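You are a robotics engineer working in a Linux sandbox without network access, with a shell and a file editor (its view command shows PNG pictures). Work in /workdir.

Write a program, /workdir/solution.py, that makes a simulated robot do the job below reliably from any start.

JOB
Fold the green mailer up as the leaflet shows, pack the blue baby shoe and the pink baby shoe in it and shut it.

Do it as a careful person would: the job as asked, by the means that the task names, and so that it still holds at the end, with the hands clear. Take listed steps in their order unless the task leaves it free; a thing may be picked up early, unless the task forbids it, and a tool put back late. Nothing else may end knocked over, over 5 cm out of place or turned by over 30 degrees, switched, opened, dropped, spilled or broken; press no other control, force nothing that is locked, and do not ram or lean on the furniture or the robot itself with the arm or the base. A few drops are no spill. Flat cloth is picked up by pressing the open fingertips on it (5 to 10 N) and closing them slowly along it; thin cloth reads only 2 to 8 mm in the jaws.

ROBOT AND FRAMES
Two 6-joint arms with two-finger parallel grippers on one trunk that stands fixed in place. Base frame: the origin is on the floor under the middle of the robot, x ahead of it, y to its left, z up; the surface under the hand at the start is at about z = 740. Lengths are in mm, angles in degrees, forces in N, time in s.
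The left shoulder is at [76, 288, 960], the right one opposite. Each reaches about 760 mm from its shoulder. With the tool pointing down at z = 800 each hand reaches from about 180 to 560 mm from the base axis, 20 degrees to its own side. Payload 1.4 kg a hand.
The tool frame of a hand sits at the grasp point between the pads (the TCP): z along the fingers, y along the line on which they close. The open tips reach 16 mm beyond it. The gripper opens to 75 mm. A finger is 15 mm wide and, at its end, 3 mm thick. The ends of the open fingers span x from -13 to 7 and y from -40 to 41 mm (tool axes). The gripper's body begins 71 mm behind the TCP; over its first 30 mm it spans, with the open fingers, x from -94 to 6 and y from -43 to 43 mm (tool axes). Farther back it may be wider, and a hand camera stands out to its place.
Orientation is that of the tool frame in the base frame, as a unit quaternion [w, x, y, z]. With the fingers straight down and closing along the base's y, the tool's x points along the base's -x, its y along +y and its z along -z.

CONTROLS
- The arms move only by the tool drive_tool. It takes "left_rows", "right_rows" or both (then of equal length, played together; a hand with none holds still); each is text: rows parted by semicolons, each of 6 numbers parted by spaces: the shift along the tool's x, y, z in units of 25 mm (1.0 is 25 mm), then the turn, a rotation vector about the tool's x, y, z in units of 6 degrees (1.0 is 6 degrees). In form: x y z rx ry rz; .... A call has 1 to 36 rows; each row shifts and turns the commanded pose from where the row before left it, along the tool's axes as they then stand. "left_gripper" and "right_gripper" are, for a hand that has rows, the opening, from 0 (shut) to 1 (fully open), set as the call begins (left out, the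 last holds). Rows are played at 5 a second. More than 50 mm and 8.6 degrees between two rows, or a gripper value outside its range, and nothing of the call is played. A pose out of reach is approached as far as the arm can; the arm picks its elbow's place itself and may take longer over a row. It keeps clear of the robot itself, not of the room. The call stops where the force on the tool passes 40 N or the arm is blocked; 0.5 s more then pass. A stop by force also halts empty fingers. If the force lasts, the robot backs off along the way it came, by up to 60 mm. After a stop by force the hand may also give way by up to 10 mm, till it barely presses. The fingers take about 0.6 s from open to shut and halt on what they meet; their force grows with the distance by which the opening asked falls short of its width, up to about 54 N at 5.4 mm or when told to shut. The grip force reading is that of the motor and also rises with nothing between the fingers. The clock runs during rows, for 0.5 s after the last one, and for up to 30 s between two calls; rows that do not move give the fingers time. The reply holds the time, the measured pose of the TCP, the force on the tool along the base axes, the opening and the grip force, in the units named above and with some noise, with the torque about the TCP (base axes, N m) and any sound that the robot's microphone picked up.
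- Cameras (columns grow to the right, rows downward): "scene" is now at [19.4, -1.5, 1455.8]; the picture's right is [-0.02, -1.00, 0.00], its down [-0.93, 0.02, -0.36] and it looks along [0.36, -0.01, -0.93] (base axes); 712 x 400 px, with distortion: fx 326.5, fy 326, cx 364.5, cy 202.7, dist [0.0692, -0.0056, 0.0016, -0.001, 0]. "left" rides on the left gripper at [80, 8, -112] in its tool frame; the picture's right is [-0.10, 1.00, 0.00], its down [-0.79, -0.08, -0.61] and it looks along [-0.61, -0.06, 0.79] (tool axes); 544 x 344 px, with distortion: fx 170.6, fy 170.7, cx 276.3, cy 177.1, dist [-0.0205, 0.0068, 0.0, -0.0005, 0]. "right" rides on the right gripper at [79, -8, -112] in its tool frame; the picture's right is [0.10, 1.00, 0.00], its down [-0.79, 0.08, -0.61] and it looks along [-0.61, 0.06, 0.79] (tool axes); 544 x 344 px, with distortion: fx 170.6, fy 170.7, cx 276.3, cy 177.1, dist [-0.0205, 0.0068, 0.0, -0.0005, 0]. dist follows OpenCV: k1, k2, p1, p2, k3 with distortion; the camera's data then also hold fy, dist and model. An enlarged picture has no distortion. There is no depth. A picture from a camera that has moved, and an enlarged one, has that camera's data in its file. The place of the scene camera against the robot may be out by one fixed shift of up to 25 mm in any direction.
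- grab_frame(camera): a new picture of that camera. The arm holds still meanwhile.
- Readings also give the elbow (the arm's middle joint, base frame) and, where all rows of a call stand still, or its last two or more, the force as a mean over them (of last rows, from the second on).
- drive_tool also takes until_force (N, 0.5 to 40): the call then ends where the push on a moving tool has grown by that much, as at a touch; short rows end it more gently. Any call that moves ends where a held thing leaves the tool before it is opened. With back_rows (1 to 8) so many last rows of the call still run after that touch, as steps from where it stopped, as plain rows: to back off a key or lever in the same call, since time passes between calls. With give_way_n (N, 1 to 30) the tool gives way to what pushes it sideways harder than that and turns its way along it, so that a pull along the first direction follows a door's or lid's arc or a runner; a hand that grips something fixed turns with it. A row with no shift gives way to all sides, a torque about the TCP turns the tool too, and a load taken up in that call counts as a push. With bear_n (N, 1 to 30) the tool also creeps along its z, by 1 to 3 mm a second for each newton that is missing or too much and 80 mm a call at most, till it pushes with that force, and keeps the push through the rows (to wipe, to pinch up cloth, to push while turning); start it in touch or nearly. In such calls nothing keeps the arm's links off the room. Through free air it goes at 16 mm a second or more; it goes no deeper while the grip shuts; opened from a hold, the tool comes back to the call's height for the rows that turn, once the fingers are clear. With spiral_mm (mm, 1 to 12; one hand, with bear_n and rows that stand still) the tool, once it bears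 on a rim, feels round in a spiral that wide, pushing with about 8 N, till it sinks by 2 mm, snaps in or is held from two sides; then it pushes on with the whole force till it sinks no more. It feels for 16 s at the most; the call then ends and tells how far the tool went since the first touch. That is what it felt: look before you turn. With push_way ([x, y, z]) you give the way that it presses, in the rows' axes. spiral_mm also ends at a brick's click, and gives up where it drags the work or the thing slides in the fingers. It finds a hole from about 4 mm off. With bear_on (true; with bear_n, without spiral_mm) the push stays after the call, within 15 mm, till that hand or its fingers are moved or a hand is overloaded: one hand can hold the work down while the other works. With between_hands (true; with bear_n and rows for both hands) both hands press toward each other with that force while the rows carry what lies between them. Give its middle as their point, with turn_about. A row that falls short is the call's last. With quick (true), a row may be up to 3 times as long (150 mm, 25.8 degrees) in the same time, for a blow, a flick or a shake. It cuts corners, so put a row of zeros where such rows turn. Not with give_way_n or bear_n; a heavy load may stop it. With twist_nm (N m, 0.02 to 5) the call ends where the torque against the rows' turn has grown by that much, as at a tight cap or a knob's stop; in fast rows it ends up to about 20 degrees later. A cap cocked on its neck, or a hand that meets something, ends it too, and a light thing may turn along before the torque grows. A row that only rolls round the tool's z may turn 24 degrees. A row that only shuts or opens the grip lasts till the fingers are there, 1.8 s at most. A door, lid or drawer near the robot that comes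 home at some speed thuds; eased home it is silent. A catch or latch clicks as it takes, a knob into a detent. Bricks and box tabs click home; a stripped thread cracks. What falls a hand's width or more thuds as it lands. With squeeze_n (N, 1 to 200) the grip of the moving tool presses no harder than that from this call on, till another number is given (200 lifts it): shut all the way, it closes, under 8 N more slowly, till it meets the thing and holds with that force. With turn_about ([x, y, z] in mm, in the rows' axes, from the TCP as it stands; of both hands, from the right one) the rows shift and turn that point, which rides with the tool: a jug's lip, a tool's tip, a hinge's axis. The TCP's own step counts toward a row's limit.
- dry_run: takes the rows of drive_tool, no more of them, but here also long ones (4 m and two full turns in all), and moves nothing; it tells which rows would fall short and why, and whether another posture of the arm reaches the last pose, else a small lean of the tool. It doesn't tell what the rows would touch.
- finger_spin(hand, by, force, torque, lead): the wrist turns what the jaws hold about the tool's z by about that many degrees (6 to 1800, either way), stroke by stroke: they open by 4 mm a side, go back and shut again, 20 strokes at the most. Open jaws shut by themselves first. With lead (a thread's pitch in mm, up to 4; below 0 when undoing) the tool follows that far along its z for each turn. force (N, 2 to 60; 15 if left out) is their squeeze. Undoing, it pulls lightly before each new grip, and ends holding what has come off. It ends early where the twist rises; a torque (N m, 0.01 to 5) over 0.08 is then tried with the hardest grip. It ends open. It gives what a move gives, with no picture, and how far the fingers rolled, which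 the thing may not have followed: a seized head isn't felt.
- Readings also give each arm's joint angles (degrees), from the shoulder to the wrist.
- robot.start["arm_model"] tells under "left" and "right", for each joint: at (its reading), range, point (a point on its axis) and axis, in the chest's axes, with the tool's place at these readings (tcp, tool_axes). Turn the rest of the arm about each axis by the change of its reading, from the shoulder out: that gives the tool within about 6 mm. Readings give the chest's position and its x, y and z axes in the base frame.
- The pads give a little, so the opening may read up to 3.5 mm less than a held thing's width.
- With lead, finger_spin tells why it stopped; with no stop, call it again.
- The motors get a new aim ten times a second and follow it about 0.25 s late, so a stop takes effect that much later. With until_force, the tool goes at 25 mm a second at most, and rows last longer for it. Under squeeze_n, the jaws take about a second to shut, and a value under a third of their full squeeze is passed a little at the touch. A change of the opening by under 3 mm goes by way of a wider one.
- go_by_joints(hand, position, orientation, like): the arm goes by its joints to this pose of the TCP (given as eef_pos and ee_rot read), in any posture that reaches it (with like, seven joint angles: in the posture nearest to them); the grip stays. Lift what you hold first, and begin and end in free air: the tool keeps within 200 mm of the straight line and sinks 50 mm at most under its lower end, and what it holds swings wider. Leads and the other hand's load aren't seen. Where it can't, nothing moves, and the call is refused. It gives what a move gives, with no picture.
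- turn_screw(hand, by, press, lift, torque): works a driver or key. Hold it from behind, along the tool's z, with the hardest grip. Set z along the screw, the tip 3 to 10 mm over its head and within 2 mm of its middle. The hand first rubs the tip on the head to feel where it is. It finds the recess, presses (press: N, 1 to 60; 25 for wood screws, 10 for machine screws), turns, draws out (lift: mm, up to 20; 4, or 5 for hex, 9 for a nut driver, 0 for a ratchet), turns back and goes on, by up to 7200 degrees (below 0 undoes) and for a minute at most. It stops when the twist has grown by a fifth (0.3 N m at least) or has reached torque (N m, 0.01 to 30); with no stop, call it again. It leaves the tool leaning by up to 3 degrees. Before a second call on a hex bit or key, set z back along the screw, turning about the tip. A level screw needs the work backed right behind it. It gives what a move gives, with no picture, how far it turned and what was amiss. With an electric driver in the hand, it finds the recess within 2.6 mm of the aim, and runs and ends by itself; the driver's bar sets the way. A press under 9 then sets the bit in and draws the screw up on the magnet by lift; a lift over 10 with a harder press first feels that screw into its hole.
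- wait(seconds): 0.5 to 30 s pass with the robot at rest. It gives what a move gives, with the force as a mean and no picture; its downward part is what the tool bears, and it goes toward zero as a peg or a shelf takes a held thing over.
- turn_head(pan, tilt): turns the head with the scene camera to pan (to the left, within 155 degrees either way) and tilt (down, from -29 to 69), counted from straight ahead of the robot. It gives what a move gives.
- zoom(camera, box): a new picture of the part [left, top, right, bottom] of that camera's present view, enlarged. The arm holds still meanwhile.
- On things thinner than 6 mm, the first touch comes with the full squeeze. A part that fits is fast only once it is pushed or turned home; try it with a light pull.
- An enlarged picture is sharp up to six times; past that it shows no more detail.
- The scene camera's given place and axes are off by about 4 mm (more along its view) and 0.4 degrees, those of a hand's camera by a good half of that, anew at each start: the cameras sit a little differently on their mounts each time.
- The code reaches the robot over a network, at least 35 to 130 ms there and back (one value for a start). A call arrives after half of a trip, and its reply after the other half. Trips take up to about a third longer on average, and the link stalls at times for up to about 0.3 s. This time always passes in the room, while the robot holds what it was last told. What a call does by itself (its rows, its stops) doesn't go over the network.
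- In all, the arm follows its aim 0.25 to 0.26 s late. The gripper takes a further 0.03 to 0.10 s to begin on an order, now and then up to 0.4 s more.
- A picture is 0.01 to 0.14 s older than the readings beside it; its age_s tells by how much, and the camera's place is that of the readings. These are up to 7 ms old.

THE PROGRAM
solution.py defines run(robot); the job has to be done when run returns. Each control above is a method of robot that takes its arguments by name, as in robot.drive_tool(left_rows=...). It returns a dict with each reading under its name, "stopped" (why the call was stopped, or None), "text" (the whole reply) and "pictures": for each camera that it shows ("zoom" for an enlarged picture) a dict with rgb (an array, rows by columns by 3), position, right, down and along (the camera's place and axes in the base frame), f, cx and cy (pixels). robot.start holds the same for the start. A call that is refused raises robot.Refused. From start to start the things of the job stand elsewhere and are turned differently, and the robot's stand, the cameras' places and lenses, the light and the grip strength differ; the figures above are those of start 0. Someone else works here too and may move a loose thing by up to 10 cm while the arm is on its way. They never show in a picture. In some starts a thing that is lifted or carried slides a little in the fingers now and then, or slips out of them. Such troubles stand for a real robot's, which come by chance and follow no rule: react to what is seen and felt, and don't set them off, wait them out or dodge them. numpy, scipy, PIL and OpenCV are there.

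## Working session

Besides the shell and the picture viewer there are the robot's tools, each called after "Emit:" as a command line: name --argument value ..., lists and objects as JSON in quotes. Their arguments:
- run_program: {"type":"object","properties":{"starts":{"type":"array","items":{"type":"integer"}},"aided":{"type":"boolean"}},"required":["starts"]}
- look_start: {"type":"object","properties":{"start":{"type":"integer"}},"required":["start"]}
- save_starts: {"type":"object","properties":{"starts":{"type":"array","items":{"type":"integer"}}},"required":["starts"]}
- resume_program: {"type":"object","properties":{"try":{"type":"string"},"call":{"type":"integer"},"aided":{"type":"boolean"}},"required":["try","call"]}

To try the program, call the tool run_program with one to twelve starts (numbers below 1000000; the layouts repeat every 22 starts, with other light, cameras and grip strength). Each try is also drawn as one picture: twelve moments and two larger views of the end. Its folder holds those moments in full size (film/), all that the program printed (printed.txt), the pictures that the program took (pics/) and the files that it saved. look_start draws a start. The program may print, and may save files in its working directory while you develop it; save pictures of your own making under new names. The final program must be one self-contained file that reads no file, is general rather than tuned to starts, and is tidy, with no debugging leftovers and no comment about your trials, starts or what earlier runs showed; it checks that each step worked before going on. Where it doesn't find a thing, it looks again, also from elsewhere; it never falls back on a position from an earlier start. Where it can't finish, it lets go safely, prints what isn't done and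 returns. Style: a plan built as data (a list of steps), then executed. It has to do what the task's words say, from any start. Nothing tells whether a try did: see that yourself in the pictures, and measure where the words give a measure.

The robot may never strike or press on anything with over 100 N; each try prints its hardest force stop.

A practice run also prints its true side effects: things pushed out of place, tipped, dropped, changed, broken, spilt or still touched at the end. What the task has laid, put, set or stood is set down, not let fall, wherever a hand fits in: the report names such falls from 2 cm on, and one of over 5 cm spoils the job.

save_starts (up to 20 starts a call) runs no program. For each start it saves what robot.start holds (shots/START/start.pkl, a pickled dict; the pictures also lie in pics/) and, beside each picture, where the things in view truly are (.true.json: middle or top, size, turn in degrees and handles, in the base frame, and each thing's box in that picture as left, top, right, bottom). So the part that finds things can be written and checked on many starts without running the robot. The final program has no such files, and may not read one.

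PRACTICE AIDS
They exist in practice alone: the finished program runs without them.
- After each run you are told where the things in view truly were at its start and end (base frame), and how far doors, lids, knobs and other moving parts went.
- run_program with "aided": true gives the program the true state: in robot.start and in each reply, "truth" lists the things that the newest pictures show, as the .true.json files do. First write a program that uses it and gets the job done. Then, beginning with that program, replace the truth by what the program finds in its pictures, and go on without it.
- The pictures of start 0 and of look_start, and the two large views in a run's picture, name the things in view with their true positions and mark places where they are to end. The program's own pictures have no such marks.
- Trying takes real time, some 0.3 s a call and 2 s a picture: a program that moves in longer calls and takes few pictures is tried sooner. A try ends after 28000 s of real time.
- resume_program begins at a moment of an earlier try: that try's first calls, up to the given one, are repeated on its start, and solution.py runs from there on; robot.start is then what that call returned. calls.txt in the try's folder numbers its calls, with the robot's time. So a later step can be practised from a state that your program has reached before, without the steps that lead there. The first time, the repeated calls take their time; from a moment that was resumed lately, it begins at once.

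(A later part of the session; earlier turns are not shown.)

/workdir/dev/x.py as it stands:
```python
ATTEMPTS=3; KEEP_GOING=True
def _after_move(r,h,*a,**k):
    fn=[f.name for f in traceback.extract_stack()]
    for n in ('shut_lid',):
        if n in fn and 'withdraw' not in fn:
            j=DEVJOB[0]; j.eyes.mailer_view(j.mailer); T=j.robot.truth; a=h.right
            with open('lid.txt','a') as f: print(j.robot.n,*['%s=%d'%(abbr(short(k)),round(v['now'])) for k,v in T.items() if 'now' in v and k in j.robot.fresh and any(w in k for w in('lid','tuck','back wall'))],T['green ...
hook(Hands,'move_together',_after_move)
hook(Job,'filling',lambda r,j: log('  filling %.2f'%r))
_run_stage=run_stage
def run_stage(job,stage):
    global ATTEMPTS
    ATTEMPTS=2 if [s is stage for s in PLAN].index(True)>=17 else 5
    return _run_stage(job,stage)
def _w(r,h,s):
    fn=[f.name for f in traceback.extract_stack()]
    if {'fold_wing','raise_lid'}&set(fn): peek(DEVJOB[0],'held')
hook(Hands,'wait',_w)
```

```bash
cd /workdir/dev; wc -l p*.py x.py d1.py; grep -n "def \|^class " p6.py; sed -n '/def behind_wing/,$p' p6.py
```

```text
    86 p0.py
   138 p1.py
   115 p1_old.py
   292 p2.py
   249 p2_old.py
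   203 p3.py
   141 p3_old.py
    75 p4.py
   197 p5.py
    62 p5_old.py
   714 p6.py
   131 p7.py
     9 pic.py
    18 x.py
   106 d1.py
  2536 total
6:def ray(out, deg):
10:def leaning(outward, toward_robot):
15:def forking(toward_robot):
20:def finger(axes, opening, side):
25:def astride(angle, opening=FULL_OPENING):
33:def on_panel(panel, u, v, off, folds):
76:class Job:
79:    def __init__(self, robot):
87:    def look(self, doubts=None):
92:    def park(self, *arms):
106:    def let_go(self, arm):
119:    def withdraw(self, arm):
128:    def take_hold(self, arm, hold):
137:    def clear_hands(self):
151:    def recover(self, doubts):
159:    def pin(self, arm, pin):
165:    def clamp(self, arm):
175:    def back_up(self, arm):
177:        def behind(gap, u=-12):
188:    def survey(self, _):
193:    def calibrate(self, arm):
212:    def plan_room(self, _):
226:    def clear_way(self, _):
240:    def slide_blank(self, _):
255:    def stroke(self, goal):
277:    def centre(self, _):
301:    def pry(self, arm, flap):
319:    def lift_back(self, arm):
321:        def swing(angle):
333:    def bend(self, arm, swing, first, top, last, pace):
339:    def fold_back(self, arm):
340:        def swing(angle):
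341:            def ramp(angles, values):
351:    def fold_front(self, arm):
352:        def swing(angle):
364:    def turn_ear(self, arm, ear):
366:        def swing(angle, push=2.5):
379:    def right_back(self, arm):
380:        def swing(angle):
388:    def right_front(self, arm):
389:        def swing(angle):
398:    def lay_wing(self, arm):
400:        def swing(angle):
408:    def raise_side(self, arm):
410:        def rise(angle):
422:    def gather_side(self, arm):
428:    def roll_side(self, arm):
450:    def seat(self, arm, squeeze):
466:    def nearer_arm(self, shoe):
469:    def seek_shoe(self, colour):
482:    def shoe_under(self, arm, colour, *guesses):
487:    def grasp(self, arm, shoe, leans=(0, 10, 18, 26)):
497:    def pick_up(self, arm, colour):
524:    def set_down(self, arm, floor):
536:    def loose_besides(self, shoe):
539:    def parking(self, arm, shoe):
542:    def headroom(self, shoe, path):
547:    def carry(self, arm, shoe, spot):
558:    def bring_beside(self, arm, shoe):
565:    def filling(self):
571:    def pack(self, _, colour):
582:    def put_in(self, arm, colour):
600:    def behind_wing(self, angle, push=0, **folds):
602:        def point(off):
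607:    def fold_wing(self, arm):
609:        def swing(angle, push=3.5):
624:    def square_wings(self, _):
635:    def fold_tuck(self, arm):
637:        def roll(angle, lean, depth=12):
656:    def shut_lid(self, arm):
658:        def point(panel, v, off, lid, tuck=0):
661:        def on_tuck(lid, tuck, off=-2, push=3):
666:        def move(path, backing, pace=5):
697:    def raise_lid(self, arm):
699:        def swing(lid, tuck):
709:    def press_lid(self, arm):
    def behind_wing(self, angle, push=0, **folds):
        """The pose of a shut hand that lies behind a wing at an angle."""
        def point(off):
            return on_panel("right wing", 117, 179, off, {**self.mailer.folds, **folds, "right wing": angle})
        at = point(-5 - 8 * np.clip(1 - angle / 50, 0, 1))
        return Way(at, tool(65, 165, -15), push * np.clip(angle / 15, 0, 1) * (point(1) - point(0)))

    def fold_wing(self, arm):
        """Folds a wing onto the lid, following the lid as that gives way, first forward and then back."""
        def swing(angle, push=3.5):
            phases = 0, 25, 70, 110, 150
            return self.behind_wing(angle, push, back=np.interp(angle, phases, (back, forward, forward, 85, 85)),
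                                    lid=np.interp(angle, phases, (lid, 4, 3, -2, -6)))

        hands, (back, lid, wing) = self.hands, (self.mailer.folds[name] for name in ("back", "lid", f"{arm.name} wing"))
        first, forward = min(wing, 0) - 15, 89.5 if wing < 45 else 85
        start = swing(first)
        hands.travel(arm, BESIDE_WING, Way(start.at + vec(55, 8, 15), start.axes), start, opening=0)
        hands.move(arm, *map(swing, steps(first, 160, 10)), pace=10, rest=1)
        hands.wait(10)
        hands.move(arm, *[swing(angle, 0) for angle in steps(160, 75, 10)], pace=8)
        hands.move(arm, vec(150, 10, 125))
        self.mailer = self.mailer.changed(folds={f"{arm.name} wing": 90})

    def square_wings(self, _):
        """Nudges both wings in, since a wing that stands out lands on the side wall."""
        hands = self.hands
        for arm in hands.both:
            self.withdraw(arm)
        hands.move_together({arm: [BESIDE_WING, self.behind_wing(30)] for arm in hands.both}, dict.fromkeys(hands.both, 0))
        hands.move_together({arm: map(self.behind_wing, steps(40, 108, 12)) for arm in hands.both}, pace=8, rest=3)
        hands.move_together({arm: [self.behind_wing(90), self.behind_wing(70)] for arm in hands.both}, pace=6)
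        hands.move_together({arm: [vec(150, 10, 125), BESIDE] for arm in hands.both})
        self.look(UPRIGHT_LID)

    def fold_tuck(self, arm):
        """Takes the tuck between the fingers and rolls it forward; it has to stay springy to hold the lid."""
        def roll(angle, lean, depth=12):
            at = on_panel("tuck", 15, 259 + depth, 0, {**self.mailer.folds, "tuck": angle})
            return Way(at, forking(lean), 1.5 * min(1, angle / 30) * V)

        hands, start = self.hands, roll(0, 25, 30)
        hands.travel(arm, Way(vec(150, -20, 230), start.axes), start.at - 65 * start.axes[:, 2], opening=60)
        hands.settle(arm, within=2, tries=2)
        hands.move(arm, start, pace=12)
        hands.move(arm, roll(10, 30, 14), opening=26, pace=8)
        hands.grip(arm, 14)
        hands.move(arm, *[roll(angle, angle + 10) for angle in steps(20, 76, 8)], roll(91, 86), pace=8, rest=1)
        hands.grip(arm, 5)
        hands.wait(10)
        hands.grip(arm, FULL_OPENING)
        away = roll(60, 65, 25)
        hands.move(arm, Way(away.at, away.axes), away.at + 70 * ray(-V, 35), vec(150, -50, 250))
        self.withdraw(hands.other(arm))
        self.mailer = self.mailer.changed(folds={"tuck": 46})

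    def shut_lid(self, arm):
        """Forks the corner of lid and tuck, swings it down, steers the tuck behind the front wall and presses the lid."""
        def point(panel, v, off, lid, tuck=0):
            return on_panel(panel, 0, v, off, {"back": back, "lid": lid + 90 - back, "tuck": tuck})

        def on_tuck(lid, tuck, off=-2, push=3):
            toward_hinge = point("lid", 0, 0, lid) - point("lid", 1, 0, lid)
            return Way(point("tuck", 301, off, lid, tuck), forking(np.interp(lid, (8, 32, 63, 68), (35, 21, 21, 25))),
                       push * toward_hinge)

        def move(path, backing, pace=5):
            hands.move_together({arm: path, helper: [Way(hands.aimed(helper), None, -backing * V)]}, pace=pace, rest=1)

        hands, helper = self.hands, self.hands.other(arm)
        back, lid, tuck = (self.mailer.folds[name] for name in ("back", "lid", "tuck"))
        lid += back - 90
        arm.work_with(finger(forking(30), 48, -V))
        above = on_tuck(lid, tuck, -25, 0)
        hands.travel(arm, Way(vec(120, -40, 270), forking(35)), above, opening=48)
        hands.settle(arm, within=2, tries=2)
        squaring = [on_tuck(lid, tuck, push=0), on_tuck(lid + 3, tuck + 15), on_tuck(lid + 8, 90)]
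        move(squaring, 0)
        for angles in (19, 93), (29, 98), (37, 106), (45, 115), (53, 120), (61, 120), (68, 113):
            arm.make_up_lag(0.7)
            move([on_tuck(*angles)], 2 + (angles[0] > 40))
            if np.linalg.norm(arm.lag()) > 13 and angles[0] < 50:
                hands.travel(arm, *squaring[::-1], above, vec(120, -40, 270), pace=8)
                self.mailer = self.mailer.changed(folds={"left wing": 60, "right wing": 60})
                raise FellShort("the lid sticks")
        hands.grip(arm, 60, 4)
        arm.work_with(finger(forking(30), 60, V))
        arm.bias = np.zeros(3)
        for lid, lean in (73, 12), (82, -2), (93, -12):
            if arm.force[2] < 10:
                move([Way(point("lid", 213, -3, lid), forking(lean), -4 * Z)], 1, pace=4)
        hands.wait(10)
        hands.move(helper, hands.aimed(helper) + 15 * V)
        hands.move(arm, hands.aimed(arm) + 10 * Z, vec(0, 10, 150), Way(vec(0, 10, 200), forking(10)), vec(150, 0, 200), pace=12)
        self.withdraw(helper)
        self.mailer = self.mailer.changed(folds={"lid": 180 - back, "tuck": 88})

    def raise_lid(self, arm):
        """Lifts a lid that hangs half shut by its tuck, and holds it back until it stays up."""
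        def swing(lid, tuck):
            return Way(on_panel("tuck", 54, 288, 19, {**folds, "lid": lid, "tuck": tuck}), tool(72, 168, -100))

        hands, folds = self.hands, self.mailer.folds
        start, end = swing(folds["lid"] + 2, folds["tuck"]), swing(20, folds["tuck"] - 10)
        hands.travel(arm, Way(start.at + 110 * U, start.axes), start, opening=0, pace=15)
        hands.move(arm, *[swing(lid, folds["tuck"] - 20) for lid in steps(folds["lid"], -22, 6)], pace=12, rest=1)
        hands.wait(10)
        hands.move(arm, swing(0, folds["tuck"] - 15), end, end.at + 110 * U, pace=12)

    def press_lid(self, arm):
        at = vec(0, -25, 75)
        self.hands.travel(arm, Way(at + vec(100, 0, 70), leaning(20, 10)), at + 60 * Z, opening=0)
        self.hands.move(arm, Way(at, None, -5 * Z), pace=6, rest=1)
        self.hands.wait(10)
        self.hands.move(arm, at + 60 * Z, pace=10)
```

```bash
cd /workdir; sed -n '/def shut_lid/,/def press_lid/p' runs/089_start44/solution.py; for s in 44 48 57 58 47 52; do echo == $s; cut -c1-150 runs/089_start$s/lid.txt | head -24; done
```

```text
    def shut_lid(self, arm):
        """Forks the corner of lid and tuck, swings it down, steers the tuck behind the front wall and presses the lid."""
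        def point(panel, v, off, lid, tuck=0):
            back = self.mailer.folds["back"]
            return on_panel(panel, 0, v, off, {"back": back, "lid": lid + 90 - back, "tuck": tuck})

        def toward_hinge(lid):
            return 3 * (point("lid", 0, 0, lid) - point("lid", 1, 0, lid))

        def on_tuck(lid, tuck, off=-2, push=1):
            lean = np.interp(lid, (8, 45), (35, 9))
            return Way(point("tuck", 301, off, lid, tuck), forking(lean), push * toward_hinge(lid))

        def on_corner(lid, tuck):
            lean = lid + tuck / 2 - 90
            return Way(point("lid", 259, 0, lid) + 30 * ray(V, lean - 90), forking(lean), toward_hinge(lid))

        def move(path, backing, pace=5):
            hands.move_together({arm: path, helper: [Way(hands.aimed(helper), None, -backing * V)]}, pace=pace, rest=1)

        hands, helper, folds = self.hands, self.hands.other(arm), self.mailer.folds
        lid, tuck = folds["back"] + folds["lid"] - 90, folds["tuck"]
        arm.work_with(finger(forking(30), 48, -V))
        hands.travel(arm, Way(vec(120, -40, 270), forking(35)), on_tuck(lid, tuck, -25, 0), opening=48)
        hands.settle(arm, within=2, tries=2)
        squared = min(lid + 8, 40)
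        move([on_tuck(lid, tuck, push=0), on_tuck(min(lid + 3, 50), tuck + 15), on_tuck(squared, 90)], 0)
        move([on_tuck(lid, np.interp(lid, (8, 32, 45), (90, 95, 100))) for lid in np.linspace(squared, 45, 4)[1:]], 2)
        arm.work_with(SHUT_TIP)
        move([on_corner(45, 104)], 2)
        hands.grip(arm, 43, 4)
        for lid, tuck in ((53, 116), (60, 116), (66, 112)):
            move([on_corner(lid, tuck)], 3)
        hands.grip(arm, 60, 4)
        arm.work_with(finger(forking(30), 60, V))
        for lid, lean in ((72, 14), (82, -2), (93, -12)):
            move([Way(point("lid", 217, -3, lid), forking(lean), -4 * Z)], 1, pace=4)
        hands.wait(10)
        hands.move(helper, hands.aimed(helper) + 20 * V)
        hands.move(arm, hands.aimed(arm) + 10 * Z, hands.aimed(arm) + 60 * Z, pace=10)
        self.withdraw(helper)
        self.mailer = self.mailer.changed(folds={"lid": 180 - folds["back"], "tuck": 90, "left wing": 90, "right wing": 90})


# ---------------------------------------------------------------- the plan

# work: what one hand does; hold: how the other hand holds the mailer meanwhile; least and most: the angles that creases
# have once the step is done; watch: the creases that may move in it, each with the span that it may move in; enough: the
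# share of those angles with which the work can go on.
Step = namedtuple("Step", "name hand work hold least watch most enough", defaults=(None, {}, None, {}, 0.9))

WALLS = {"back": (20, 105), "front": (10, 105), "lid": (-10, 25), "left wing": (-25, 100)}
OPEN_LID = {"lid": (-10, 12), "left wing": (-25, 110), "right wing": (-10, 110), "tuck": (-5, 80)}
ANY_LID = {"lid": (-6, 98), "tuck": (30, 100), "left wing": (50, 110), "right wing": (50, 110)}
NEAR_SIDE, CLAMP = (Job.pin, ON_NEAR_SIDE), (Job.clamp,)


def ears(side):
    return {f"{side} front ear": (-20, 110), f"{side} back ear": (-20, 110)}


def edge_stage(crease, hand, flap, pin, least):
    return [Step(f"lift the edge of the {crease} flap", hand, (Job.pry, flap), (Job.pin, pin), {crease: least}, {crease: (0, 50)})]


def wall_stage(wall, work):
    watch = {**WALLS, f"left {wall} ear": (-20, 5), f"right {wall} ear": (-20, 5)}
    return [Step(f"fold the {wall} wall up", "left", (work,), NEAR_SIDE, {wall: 70}, watch)]


def upright_steps(side, hold, least):
    return [Step("stand the back wall upright", "left", (Job.right_back,), NEAR_SIDE, {"back": least}, WALLS, enough=0.75),
            Step("stand the front wall upright", side, (Job.right_front,), hold, {"front": least}, WALLS, enough=0.75)]


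def ear_stage(side):
    watch = {**WALLS, **ears(side)}
    turns = [Step(f"fold the {side} {ear.wall} ear in", side, (Job.turn_ear, ear), NEAR_SIDE,
                  {f"{side} {ear.wall} ear": 80}, watch) for ear in (BACK_EAR, FRONT_EAR)]
    return [step for work in turns for step in (*upright_steps(side, NEAR_SIDE, 80), work)]


def side_step(side, hold):
    return Step(f"fold the {side} wall over the ears until it clicks", side, (Job.roll_side,), hold,
                {f"{side} outer": 78, f"{side} top": 78}, {**WALLS, f"{side} outer": (0, 100), f"{side} inner": (0, 130)})


# Each stage is a list of steps. Steps that are done already are passed over; a stage that fails is begun again.
PLAN = [
    [Step("find the mailer", None, (Job.survey,))],
    [Step("learn the right arm's errors", "right", (Job.calibrate,))],
    [Step("learn the left arm's errors", "left", (Job.calibrate,))],
    [Step("find the shoes and a place to work", None, (Job.plan_room,)),
     Step("set aside the shoes that are in the way", None, (Job.clear_way,)),
     Step("slide the mailer to that place", None, (Job.slide_blank,))],
] + [[Step("keep the mailer in its place", None, (Job.centre,)), *stage] for stage in (
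    edge_stage("right inner", "right", INNER_EDGE, ON_FAR_SIDE, 10),
    edge_stage("left inner", "left", INNER_EDGE, ON_FAR_SIDE, 10),
    edge_stage("left wing", "left", WING_EDGE, ON_LID, 9),
    edge_stage("front", "left", FRONT_EDGE, ON_BASE_REAR, 20),
    [Step("lift the back wall", "left", (Job.lift_back,), (Job.pin, ON_BASE), {"back": 25}, {**WALLS, "back": (0, 70)})],
    wall_stage("back", Job.fold_back),
    wall_stage("front", Job.fold_front),
    ear_stage("left"),
    ear_stage("right"),
    [*upright_steps("left", NEAR_SIDE, 84), side_step("right", (Job.pin, IN_BOX))],
    [Step("lay the left wing back", "left", (Job.lay_wing,), CLAMP, {}, WALLS, {"left wing": 6}),
     side_step("left", CLAMP)],
    [Step("pack the blue shoe", None, (Job.pack, "blue"))],
    [Step("pack the pink shoe", None, (Job.pack, "pink"))],
    [Step("fold the left wing", "left", (Job.fold_wing,), CLAMP, {"left wing": 82}, OPEN_LID)],
    [Step("fold the right wing", "right", (Job.fold_wing,), CLAMP, {"right wing": 82}, OPEN_LID)],
    [Step("fold the tuck", "right", (Job.fold_tuck,), (Job.back_up,), {"tuck": 30}, OPEN_LID)],
)] + [
    [Step("shut the lid", "right", (Job.shut_lid,), (Job.back_up,), {"lid": 88}, ANY_LID)],
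]
ATTEMPTS = 5


def is_done(job, step, share=1.0):
    folds = job.mailer.folds
    return (all(folds[crease] >= share * least for crease, least in step.least.items())
            and all(folds[crease] * share <= most for crease, most in step.most.items()))


def carry_out(job, step):
    arm = step.hand and getattr(job.hands, step.hand)
    if step.hold:
        job.withdraw(arm)
        job.take_hold(job.hands.other(arm), step.hold)
    step.work[0](job, arm, *step.work[1:])
    if step.hold:
        job.withdraw(arm)
        job.look(step.watch)
    if not is_done(job, step, step.enough):
        raise FellShort("it measures " + ", ".join(f"{crease} {job.mailer.folds[crease]:.0f} degrees"
                                                   for crease in {**step.least, **step.most}))


def run_stage(job, stage):
    for _ in range(ATTEMPTS):
        try:
            for step in stage:
                if not (step.hold and is_done(job, step)):
                    carry_out(job, step)
            return True
        except Failed as trouble:
            print(f"Trouble in the step '{step.name}': {trouble}.")
            if not isinstance(trouble, FellShort):
                job.recover(step.watch)
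    return False


def run(robot):
    job = Job(robot)
    for number, stage in enumerate(PLAN):
        if not run_stage(job, stage):
            print("Not done: " + "; ".join(later[-1].name for later in PLAN[number:]) + ".")
            break
    job.clear_hands()


# ---- dev hooks
import pickle, io, base64, zlib, traceback, time
np.set_printoptions(precision=1, suppress=True, linewidth=200)
class Tap:
    def __init__(s, robot, n=0): s.r=robot; s.n=n; s.start=robot.start; s.Refused=robot.Refused; s.t=0; s.truth={t['name']:t for t in robot.start.get('truth',[])}; s.fresh=set()
    def __getattr__(s,name):
        f=getattr(s.r,name)
        def call(**k):
            r=f(**k); s.n+=1; s.t=r.get('time',s.t)
            if r.get('truth') and r.get('pictures'): s.truth.update({t['name']:t for t in r['truth']}); s.fresh={t['name'] for t in r['truth']}
            return r
        return call
class Pk(pickle.Pickler):
    def persistent_id(s,o):
        if isinstance(o,Tap): return 'robot'
        if isinstance(o,np.ndarray) and o.size>50000 and o.dtype==np.float32: return 'None'
        if isinstance(o,type) and globals().get(o.__name__) is o and not o.__module__.startswith(('numpy','scipy')): return o.__name__
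        if callable(o) and getattr(o,'__qualname__','').startswith('Job.'): return o.__qualname__
def ck(job,name):
    with open(f'ck_{name}_{job.robot.n}.pkl','wb') as f: Pk(f).dump(job)
def unck(robot):
    tap=Tap(robot,RESUME[1])
    class Up(pickle.Unpickler):
        def persistent_load(s,k): return tap if k=='robot' else eval(k)
    job=Up(io.BytesIO(zlib.decompress(base64.b64decode(RESUME[2])))).load()
    job.__dict__.setdefault('place',blank_at(job.route[-1]) if job.route is not None else Mailer(*HOME,-90))
    job.packed=set(job.packed); job.__dict__.setdefault('filled',0)
    for a,h in job.holds.items(): job.holds[a]=next(s.hold for st in PLAN for s in st if s.hold and repr(s.hold)==repr(h))
    return job
def short(n):
    n=n.replace('green mailer ','').replace(' wall','').replace('lid wing','wing')
    return 'tuck' if 'tuck' in n else n
def abbr(n):
    w=n.split(); return ''.join(x[0].upper() for x in w[:-1])+w[-1][:3]
def log(*a):
    with open('log.txt','a') as f: print(*a,file=f)
def state(job,watch=()):
    m=job.mailer; T=job.robot.truth; t=T.get('green mailer'); s='[%d %.0fs]'%(job.robot.n,job.robot.t)
    if m: s+=' %.0f,%.0f,%.0f'%(m.x,m.y,m.yaw)
    if m and t: s+=' d(%.0f,%.0f,%.0f)'%(m.x-t['centre'][0],m.y-t['centre'][1],wrap(m.yaw-t['yaw']))+(' tilt%s'%t['tilt'] if t.get('tilt') else '')
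    true={short(k):v['now'] for k,v in T.items() if 'now' in v}; last=job.__dict__.setdefault('dev_last',{})
    for n in (m.folds if m else ()):
        pair=(m.folds[n],true.get(n,m.folds[n]))
        if np.abs(np.subtract(pair,last.get(n,(0,0)))).max()>2.5: last[n]=pair; s+=' %s=%.0f/%.0f'%(abbr(n),*pair)
    return s
def st(job,arm,say=''):
    h=job.hands; log('    [%d]'%job.robot.n,say,arm.name[0],'aim',h.aimed(arm),'err',h.where(arm)-h.aimed(arm),'F',h.felt(arm),'w%.0f'%arm.opening)
def peek(job,say=''):
    job.eyes.mailer_view(job.mailer); log('    peek',say,state(job))
def hook(cls,name,after=None,before=None):
    f=getattr(cls,name)
    def g(*a,**k):
        if before: before(*a,**k)
        r=f(*a,**k)
        if after: after(r,*a,**k)
        return r
    g.__qualname__=f.__qualname__+'_'; setattr(cls,name,g)
_carry_out=carry_out
def carry_out(job,step):
    n0=job.robot.n
    try: _carry_out(job,step)
    except Failed as e:
        log('  FAILED',step.name,'::',str(e)[:150],[f.name+':%d'%f.lineno for f in traceback.extract_tb(e.__traceback__)][2:-1],state(job))
        if not isinstance(e,FellShort):
            for a in job.hands.both: st(job,a)
            if job.mailer: peek(job)
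        raise
    if step.work[0].__name__!='centre' or job.robot.n>n0: log(step.name[:34],state(job))
_arm_errors=arm_errors
def arm_errors(arm,s,b):
    r=_arm_errors(arm,s,b); arm.dev_fit=np.array(r[1]); return r
hook(Arm,'allow_for',lambda r,a,e: log('  errors',e,'misfit',a.dev_fit))
hook(Room,'route',lambda r,s,b,g,sh: log('  front',s.front,'left',s.left,'route',r.round().tolist(),'gap',round(s.gap(s.swept(r))),[(x.colour,x.at[:2].round().tolist(),round(x.heading)) for x in sh]))
hook(Job,'stroke',lambda r,j,g: log('  stroke',g,pose_of(j.mailer)))
hook(Job,'pick_up',lambda r,j,a,c: (log('  picked',r.at,round(r.heading),j.robot.truth.get(c+' baby shoe',{}).get('centre')),st(j,a)))
hook(Job,'set_down',lambda r,j,a,f: log('  set down',a.aim.at))
def run(robot):
    job=unck(robot) if RESUME else Job(Tap(robot))
    first=int(RESUME[0]) if RESUME else 0; DEVJOB.append(job)
    globals().get('prepare',lambda j:0)(job)
    for number,stage in list(enumerate(PLAN))[first:LAST]:
        if not run_stage(job,stage):
            print('gave up at',number)
            if not(KEEP_GOING and number>=15): break
        ck(job,number+1)
    else:
        if LAST is not None: return
    job.clear_hands()
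_take=Hands.take
def take(s,reply):
    _take(s,reply)
    fn=[f.name for f in traceback.extract_stack() if f.name in Job.__dict__ or f.name in('touch','press','settle','grip')]
    with open('trace.txt','a') as f:
        print(s.robot.n,'%.1f'%s.robot.t,'>'.join(fn[-2:]),*[f'| {a.name[0]} {s.aimed(a)} e{s.where(a)-s.aimed(a)} F{s.felt(a)} w{a.opening:.0f} q{a.angles.round().astype(int)}'.replace('[ ','[').replace('[ ','[') for a in s.both],reply.get('stopped') or '',' '.join(l for l in reply['text'].splitlines() if 'heard' in l),file=f)
Hands.take=take
_measure=measure
def measure(pic,m,doubts):
    t0=time.process_time(); r=_measure(pic,m,doubts)
    if doubts and DEVJOB:
        tap=DEVJOB[0].robot; true={short(k):v['now'] for k,v in tap.truth.items() if 'now' in v and k in tap.fresh}
        sh=dict(rgb=pic.rgb.astype(np.uint8),position=pic.eye,right=pic.axes[:,0],down=pic.axes[:,1],along=pic.axes[:,2],f=pic.focal[0],cx=pic.centre[0],cy=pic.centre[1])
        with open(f'look_{tap.n}.pkl','wb') as f: pickle.dump((sh,pic.wood,(m.x,m.y,m.yaw,m.folds),doubts,true,r.folds,time.process_time()-t0),f)
    return r
DEVJOB=[]; KEEP_GOING=False
ATTEMPTS=3; KEEP_GOING=True
def _after_move(r,h,*a,**k):
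    fn=[f.name for f in traceback.extract_stack()]
    for n in ('shut_lid',):
        if n in fn and 'withdraw' not in fn:
            j=DEVJOB[0]; j.eyes.mailer_view(j.mailer); T=j.robot.truth; a=h.right
            with open('lid.txt','a') as f: print(j.robot.n,*['%s=%d'%(abbr(short(k)),round(v['now'])) for k,v in T.items() if 'now' in v and k in j.robot.fresh and any(w in k for w in('lid','tuck','back wall'))],T['green mailer']['centre'][:2],T['green mailer']['yaw'],'e',h.where(a)-h.aimed(a),'F',h.felt(a),file=f)
hook(Hands,'move_together',_after_move)
hook(Job,'filling',lambda r,j: log('  filling %.2f'%r))
_run_stage=run_stage
def run_stage(job,stage):
    global ATTEMPTS
    ATTEMPTS=2 if [s is stage for s in PLAN].index(True)>=17 else 5
    return _run_stage(job,stage)

LAST=None
RESUME=None
== 44
606 bac=87 lid=1 Lwin=84 tuc=45 [400.0, 21.0] -88.0 e [-2.8  2.7  2.9] F [ 3.  -2.6 -1.2]
610 bac=87 Rwin=90 lid=11 tuc=87 [400.0, 21.0] -88.0 e [ 2.7 -1.5 -2.3] F [-2.3  1.5  2.8]
612 bac=88 Rwin=90 lid=42 Lwin=88 tuc=102 [400.0, 21.0] -88.0 e [4.5 4.3 3.7] F [-0.1 -1.3  4.8]
614 bac=88 Rwin=90 lid=41 Lwin=88 tuc=107 [402.0, 22.0] -88.0 e [1.8 5.3 3.4] F [ 2.7 -4.1  3. ]
617 bac=89 Rwin=90 lid=54 Lwin=88 tuc=110 [400.0, 21.0] -88.0 e [ 3.6 -3.8 -1.4] F [-2.6 -0.5  2.5]
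619 bac=89 Rwin=90 lid=62 Lwin=89 tuc=110 [401.0, 21.0] -88.0 e [ 4.  -4.  -1.7] F [-1.7 -0.7  1.5]
621 bac=89 Rwin=90 lid=67 Lwin=89 tuc=110 [401.0, 22.0] -88.0 e [ 4.2 -2.1  0.4] F [-1.4 -2.   2.7]
624 bac=89 Rwin=90 lid=63 Lwin=89 tuc=102 [402.0, 22.0] -88.0 e [-2.9  7.9  4.6] F [0.9 0.3 2.3]
626 bac=89 Rwin=90 lid=76 Lwin=89 tuc=99 [399.0, 21.0] -88.0 e [-1.4  5.6  2. ] F [ 1.6 -1.1  2. ]
628 bac=89 Rwin=90 lid=91 Lwin=89 tuc=88 [399.0, 21.0] -88.0 e [-0.6  3.8 -0.7] F [ 1.2 -2.6  1.6]
631 bac=89 Rwin=90 lid=91 Lwin=89 tuc=88 [399.0, 21.0] -88.0 e [-0.7  3.5 -0.8] F [ 0.3 -0.5  2.2]
633 bac=89 Rwin=90 lid=91 Lwin=89 tuc=88 [399.0, 21.0] -88.0 e [ 0.3  1.1 -2. ] F [-0.3  1.5 -1.6]
== 48
633 bac=84 Lwin=85 lid=1 tuc=45 [397.0, 79.0] -87.0 e [-2.5  1.9  2.9] F [ 3.7 -3.1 -2.2]
637 bac=84 Rwin=86 lid=12 tuc=88 [397.0, 79.0] -87.0 e [ 2.2 -0.1 -2.3] F [-2.5  2.1  2.4]
639 bac=86 Rwin=88 Lwin=88 lid=43 tuc=103 [397.0, 79.0] -87.0 e [3.4 7.8 4.6] F [ 2.9 -3.9  3.4]
641 bac=86 Rwin=88 Lwin=88 lid=43 tuc=107 [397.0, 79.0] -87.0 e [1.7 6.1 4.4] F [ 3.5 -4.2  2.4]
644 bac=86 Rwin=88 Lwin=88 lid=58 tuc=106 [397.0, 78.0] -87.0 e [ 4.  -4.  -2.2] F [-2.9 -0.8  1.5]
646 bac=86 Rwin=89 Lwin=89 lid=65 tuc=106 [397.0, 78.0] -87.0 e [ 4.6 -3.6 -1.9] F [-2.5 -0.2  2.1]
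648 bac=86 Rwin=89 Lwin=89 lid=71 tuc=106 [397.0, 78.0] -87.0 e [ 4.7 -1.9 -0.8] F [-1.9 -0.9  1.6]
651 bac=86 Rwin=89 Lwin=89 lid=66 tuc=97 [399.0, 79.0] -88.0 e [-4.2  8.4  6. ] F [ 1.1 -1.7  3.7]
653 bac=86 Rwin=89 Lwin=89 lid=79 tuc=95 [398.0, 79.0] -88.0 e [-3.8  7.8  2.4] F [ 1.3 -2.1  1.5]
655 bac=86 Rwin=89 Lwin=89 lid=92 tuc=87 [398.0, 79.0] -88.0 e [-2.6  5.2  1.2] F [ 0.9 -2.5  2.5]
658 bac=86 Rwin=89 Lwin=89 lid=93 tuc=86 [397.0, 79.0] -88.0 e [-2.7  4.9  0.8] F [ 0.5 -0.5  2.1]
660 bac=86 Rwin=89 Lwin=89 lid=93 tuc=86 [397.0, 78.0] -88.0 e [-0.3  2.4 -2. ] F [-0.5  0.3 -2.3]
== 57
587 Lwin=85 bac=90 lid=1 tuc=44 [410.0, 45.0] -87.0 e [-2.3  1.8  3.4] F [ 1.  -2.6 -2.2]
591 bac=90 Rwin=85 lid=14 tuc=87 [410.0, 45.0] -87.0 e [ 2.3  0.9 -1. ] F [-2.4  1.6  4.4]
593 Lwin=88 bac=90 Rwin=88 lid=45 tuc=104 [410.0, 45.0] -87.0 e [ 2.9  1.9 -0.2] F [ 2.8 -4.6  2.3]
595 Lwin=88 bac=90 Rwin=88 lid=44 tuc=108 [410.0, 45.0] -87.0 e [ 2.9  0.7 -0.1] F [ 2.7 -5.2  2. ]
598 Lwin=88 bac=90 Rwin=88 lid=53 tuc=120 [408.0, 44.0] -86.0 e [ 4.2 -3.9 -3.6] F [-2.2  0.8  2.3]
600 Lwin=89 bac=90 Rwin=89 lid=59 tuc=120 [408.0, 44.0] -86.0 e [ 4.4 -1.7 -2.2] F [-2.1  0.8  2. ]
602 Lwin=89 bac=90 Rwin=89 lid=64 tuc=120 [408.0, 44.0] -86.0 e [ 4.6 -0.3  0.2] F [-0.1 -0.7  3.6]
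605 Lwin=89 bac=91 Rwin=89 lid=65 tuc=102 [408.0, 45.0] -87.0 e [-1.7  4.7  2. ] F [ 1.7 -0.8  2.4]
607 Lwin=89 bac=91 Rwin=89 lid=76 tuc=99 [408.0, 45.0] -87.0 e [-2.   7.2  0.9] F [ 1.  -1.3  1.6]
609 Lwin=89 bac=91 Rwin=89 lid=92 tuc=88 [408.0, 45.0] -87.0 e [-1.5  6.  -1.1] F [ 1.4 -3.1  2.1]
612 Lwin=89 bac=91 Rwin=89 lid=91 tuc=88 [408.0, 45.0] -87.0 e [-1.7  5.  -1.4] F [-0.3 -0.1  3.8]
614 Lwin=89 bac=91 Rwin=89 lid=91 tuc=88 [408.0, 45.0] -87.0 e [ 0.2  1.4 -3.6] F [-0.5  0.4 -1. ]
== 58
650 bac=86 tuc=46 Lwin=85 lid=1 [391.0, 0.0] -90.0 e [ 0.9 -3.  -1.1] F [ 1.6 -1.8 -0.7]
654 bac=86 tuc=86 lid=13 Rwin=89 [391.0, 0.0] -90.0 e [ 2.4  1.3 -3.2] F [-1.3  1.4  4. ]
656 bac=87 tuc=103 Lwin=88 lid=46 Rwin=89 [391.0, 0.0] -90.0 e [4.1 4.4 0. ] F [ 1.5 -2.7  3.7]
658 bac=87 tuc=108 Lwin=88 lid=46 Rwin=89 [391.0, 0.0] -90.0 e [ 3.6  3.  -0.5] F [ 1.5 -3.9  2.2]
661 bac=87 tuc=111 Lwin=88 lid=58 Rwin=89 [390.0, 0.0] -90.0 e [ 4.6 -4.  -5.1] F [-2.4 -0.3  2.4]
663 bac=87 tuc=112 Lwin=89 lid=66 Rwin=89 [390.0, 0.0] -90.0 e [ 5.  -3.9 -5. ] F [-1.8 -0.4  1.3]
665 bac=87 tuc=112 Lwin=89 lid=70 Rwin=89 [390.0, 0.0] -90.0 e [ 5.4 -2.2 -2.6] F [ 1.2 -2.6  3.7]
668 bac=87 tuc=98 Lwin=89 lid=68 Rwin=89 [390.0, 0.0] -90.0 e [-1.   6.   1.7] F [ 1.7 -0.7  3. ]
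670 bac=87 tuc=95 Lwin=89 lid=80 Rwin=89 [390.0, 0.0] -90.0 e [-0.8  7.6 -0.7] F [ 1.6 -2.6  1.4]
672 bac=87 tuc=84 Lwin=89 lid=95 Rwin=89 [389.0, 0.0] -90.0 e [ 0.1  5.5 -3.4] F [ 0.9 -2.   2.7]
675 bac=87 tuc=84 Lwin=89 lid=95 Rwin=89 [389.0, 0.0] -90.0 e [-0.3  5.2 -3.4] F [ 0.3 -0.7  2.4]
677 bac=87 tuc=84 Lwin=89 lid=95 Rwin=89 [389.0, 0.0] -90.0 e [ 2.2  1.6 -4. ] F [-0.   0.8 -1.3]
== 47
636 tuc=43 lid=2 Lwin=83 bac=91 [408.0, 20.0] -87.0 e [-0.8 -0.1  1.6] F [ 1.1 -0.7 -0.7]
638 tuc=83 lid=14 Rwin=88 bac=91 [408.0, 20.0] -87.0 e [2.8 2.6 0.4] F [ 3.2 -2.2  3.7]
640 tuc=99 lid=48 Lwin=88 Rwin=88 bac=91 [408.0, 20.0] -87.0 e [ 5.7 -1.4 -0. ] F [ 2.9 -5.8  2.6]
642 tuc=102 lid=48 Lwin=88 Rwin=88 bac=91 [409.0, 21.0] -88.0 e [ 4.7 -3.5 -0.6] F [ 2.7 -5.3  3. ]
645 tuc=98 lid=60 Lwin=89 Rwin=89 bac=91 [409.0, 21.0] -88.0 e [  4.9 -13.3  -7.4] F [-2.1 -1.9  2.8]
647 tuc=93 lid=68 Lwin=89 Rwin=89 bac=91 [410.0, 21.0] -88.0 e [  5.3 -14.1  -9. ] F [-0.9 -2.2  2.5]
649 tuc=92 lid=72 Lwin=89 Rwin=89 bac=91 [413.0, 22.0] -88.0 e [  4.2 -10.5  -7.5] F [-1.4 -3.1  2.4]
652 tuc=76 lid=71 Lwin=89 Rwin=89 bac=91 [413.0, 23.0] -89.0 e [-0.1 -1.7 -3.7] F [ 1.6 -2.3  1.1]
654 tuc=58 lid=78 Lwin=89 Rwin=89 bac=91 [412.0, 23.0] -89.0 e [-0.6  2.9 -1. ] F [ 1.9 -1.6  1.2]
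656 tuc=50 lid=87 Lwin=89 Rwin=89 bac=91 [411.0, 23.0] -89.0 e [-0.2  1.7  1.1] F [ 0.7 -3.3  7.8]
659 tuc=47 lid=87 Rwin=89 bac=91 [411.0, 23.0] -89.0 e [-0.3  1.6  0.8] F [ 2.  -3.4  7.4]
661 tuc=47 lid=57 Lwin=89 Rwin=89 bac=91 [411.0, 23.0] -89.0 e [-0.   1.7 -3.1] F [-1.1  0.6 -0.9]
672 tuc=47 lid=57 Lwin=89 bac=91 [410.0, 23.0] -90.0 e [2.1 1.4 0.9] F [ 2.8 -1.4 -0.2]
675 tuc=48 lid=58 Lwin=89 Rwin=89 bac=91 [411.0, 23.0] -90.0 e [-1.   2.  -2.6] F [-0.4  0.1  0.3]
677 tuc=48 lid=62 Lwin=89 Rwin=89 bac=91 [411.0, 23.0] -89.0 e [ 1.1  2.4 -1.5] F [ 2.7 -3.   1.3]
679 tuc=48 lid=62 Lwin=89 Rwin=89 bac=91 [411.0, 23.0] -90.0 e [-0.   6.  -1.3] F [ 2.7 -2.2 -0.3]
682 tuc=48 lid=71 Lwin=89 Rwin=89 bac=91 [408.0, 23.0] -89.0 e [ 2.1 -0.7 -3.7] F [-2.3  2.6 -0.3]
684 tuc=48 lid=78 Lwin=89 Rwin=89 bac=91 [408.0, 22.0] -89.0 e [ 2.5  0.7 -2.5] F [-1.8  0.7  0. ]
686 tuc=48 lid=83 Lwin=89 Rwin=89 bac=91 [408.0, 22.0] -89.0 e [ 2.6  1.7 -0.4] F [ 0.9 -0.2  0.5]
689 tuc=49 lid=80 Lwin=89 Rwin=89 bac=91 [405.0, 22.0] -90.0 e [-0.2 -4.1 -5.3] F [ 1.8 -1.6  1.3]
691 tuc=52 lid=79 Lwin=89 Rwin=89 bac=91 [407.0, 23.0] -90.0 e [-0.5  1.4 -3.5] F [ 1.8 -2.4  0.9]
693 tuc=49 lid=87 Lwin=89 Rwin=89 bac=91 [407.0, 23.0] -90.0 e [-0.7  0.9  0.3] F [ 2.3 -3.2 10.2]
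696 tuc=45 lid=87 Lwin=89 Rwin=89 bac=91 [407.0, 23.0] -90.0 e [-1.1  0.5  0.1] F [ 2.  -1.2 11.2]
698 tuc=47 lid=57 Lwin=89 Rwin=89 bac=91 [407.0, 23.0] -90.0 e [-1.2  0.8 -4.6] F [-1.3  0.5 -2. ]
== 52
597 bac=88 Lwin=82 lid=1 tuc=44 [395.0, 73.0] -88.0 e [-2.2  2.9  3.7] F [ 3.3 -2.2 -2. ]
601 bac=88 lid=12 Rwin=70 tuc=82 [395.0, 73.0] -88.0 e [1.6 3.2 1.7] F [-1.4  1.8  4.1]
603 bac=89 Lwin=82 lid=-1 Rwin=70 tuc=122 [394.0, 73.0] -88.0 e [0.  9.9 3.5] F [ 1.1 -2.6  0.2]
605 bac=89 Lwin=82 lid=-3 Rwin=70 tuc=111 [394.0, 73.0] -88.0 e [2.3 5.6 1.5] F [ 2.2 -3.   0.4]
608 bac=89 Lwin=82 lid=-1 Rwin=70 tuc=70 [394.0, 73.0] -88.0 e [ 4.2  2.4 -2.6] F [-2.3  2.3  0.3]
610 bac=89 lid=-1 Rwin=70 tuc=70 [394.0, 73.0] -88.0 e [ 5.   2.  -1.5] F [-2.3  2.3 -0.7]
612 bac=89 lid=-1 Rwin=70 [394.0, 73.0] -88.0 e [4.6 3.  0.3] F [-2.3  1.1 -1. ]
615 bac=89 lid=-1 [394.0, 73.0] -88.0 e [ 3.2 -3.8 -3.7] F [ 0.6 -0.7  0.4]
617 bac=89 lid=-1 [394.0, 73.0] -88.0 e [ 3.2 -1.6 -1.9] F [ 3.  -3.  -0.4]
619 bac=89 lid=-3 [394.0, 73.0] -88.0 e [ 4.2 -0.9 -2. ] F [ 0.6 -1.3  0.5]
622 bac=88 lid=-3 [394.0, 73.0] -88.0 e [ 4.6 -1.4 -2.4] F [ 1.5 -1.5  1.2]
624 bac=88 Lwin=82 lid=-2 Rwin=70 tuc=50 [395.0, 73.0] -88.0 e [ 0.9  1.2 -1.5] F [-0.5  0.6 -1.5]
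```

```bash
cd /workdir; cat dev/x.py
```

```text
ATTEMPTS=3; KEEP_GOING=True
def _after_move(r,h,*a,**k):
    fn=[f.name for f in traceback.extract_stack()]
    for n in ('shut_lid',):
        if n in fn and 'withdraw' not in fn:
            j=DEVJOB[0]; j.eyes.mailer_view(j.mailer); T=j.robot.truth; a=h.right
            with open('lid.txt','a') as f: print(j.robot.n,*['%s=%d'%(abbr(short(k)),round(v['now'])) for k,v in T.items() if 'now' in v and k in j.robot.fresh and any(w in k for w in('lid','tuck','back wall'))],T['green mailer']['centre'][:2],T['green mailer']['yaw'],'e',h.where(a)-h.aimed(a),'F',h.felt(a),file=f)
hook(Hands,'move_together',_after_move)
hook(Job,'filling',lambda r,j: log('  filling %.2f'%r))
_run_stage=run_stage
def run_stage(job,stage):
    global ATTEMPTS
    ATTEMPTS=2 if [s is stage for s in PLAN].index(True)>=17 else 5
    return _run_stage(job,stage)
def _w(r,h,s):
    fn=[f.name for f in traceback.extract_stack()]
    if {'fold_wing','raise_lid'}&set(fn): peek(DEVJOB[0],'held')
hook(Hands,'wait',_w)
```

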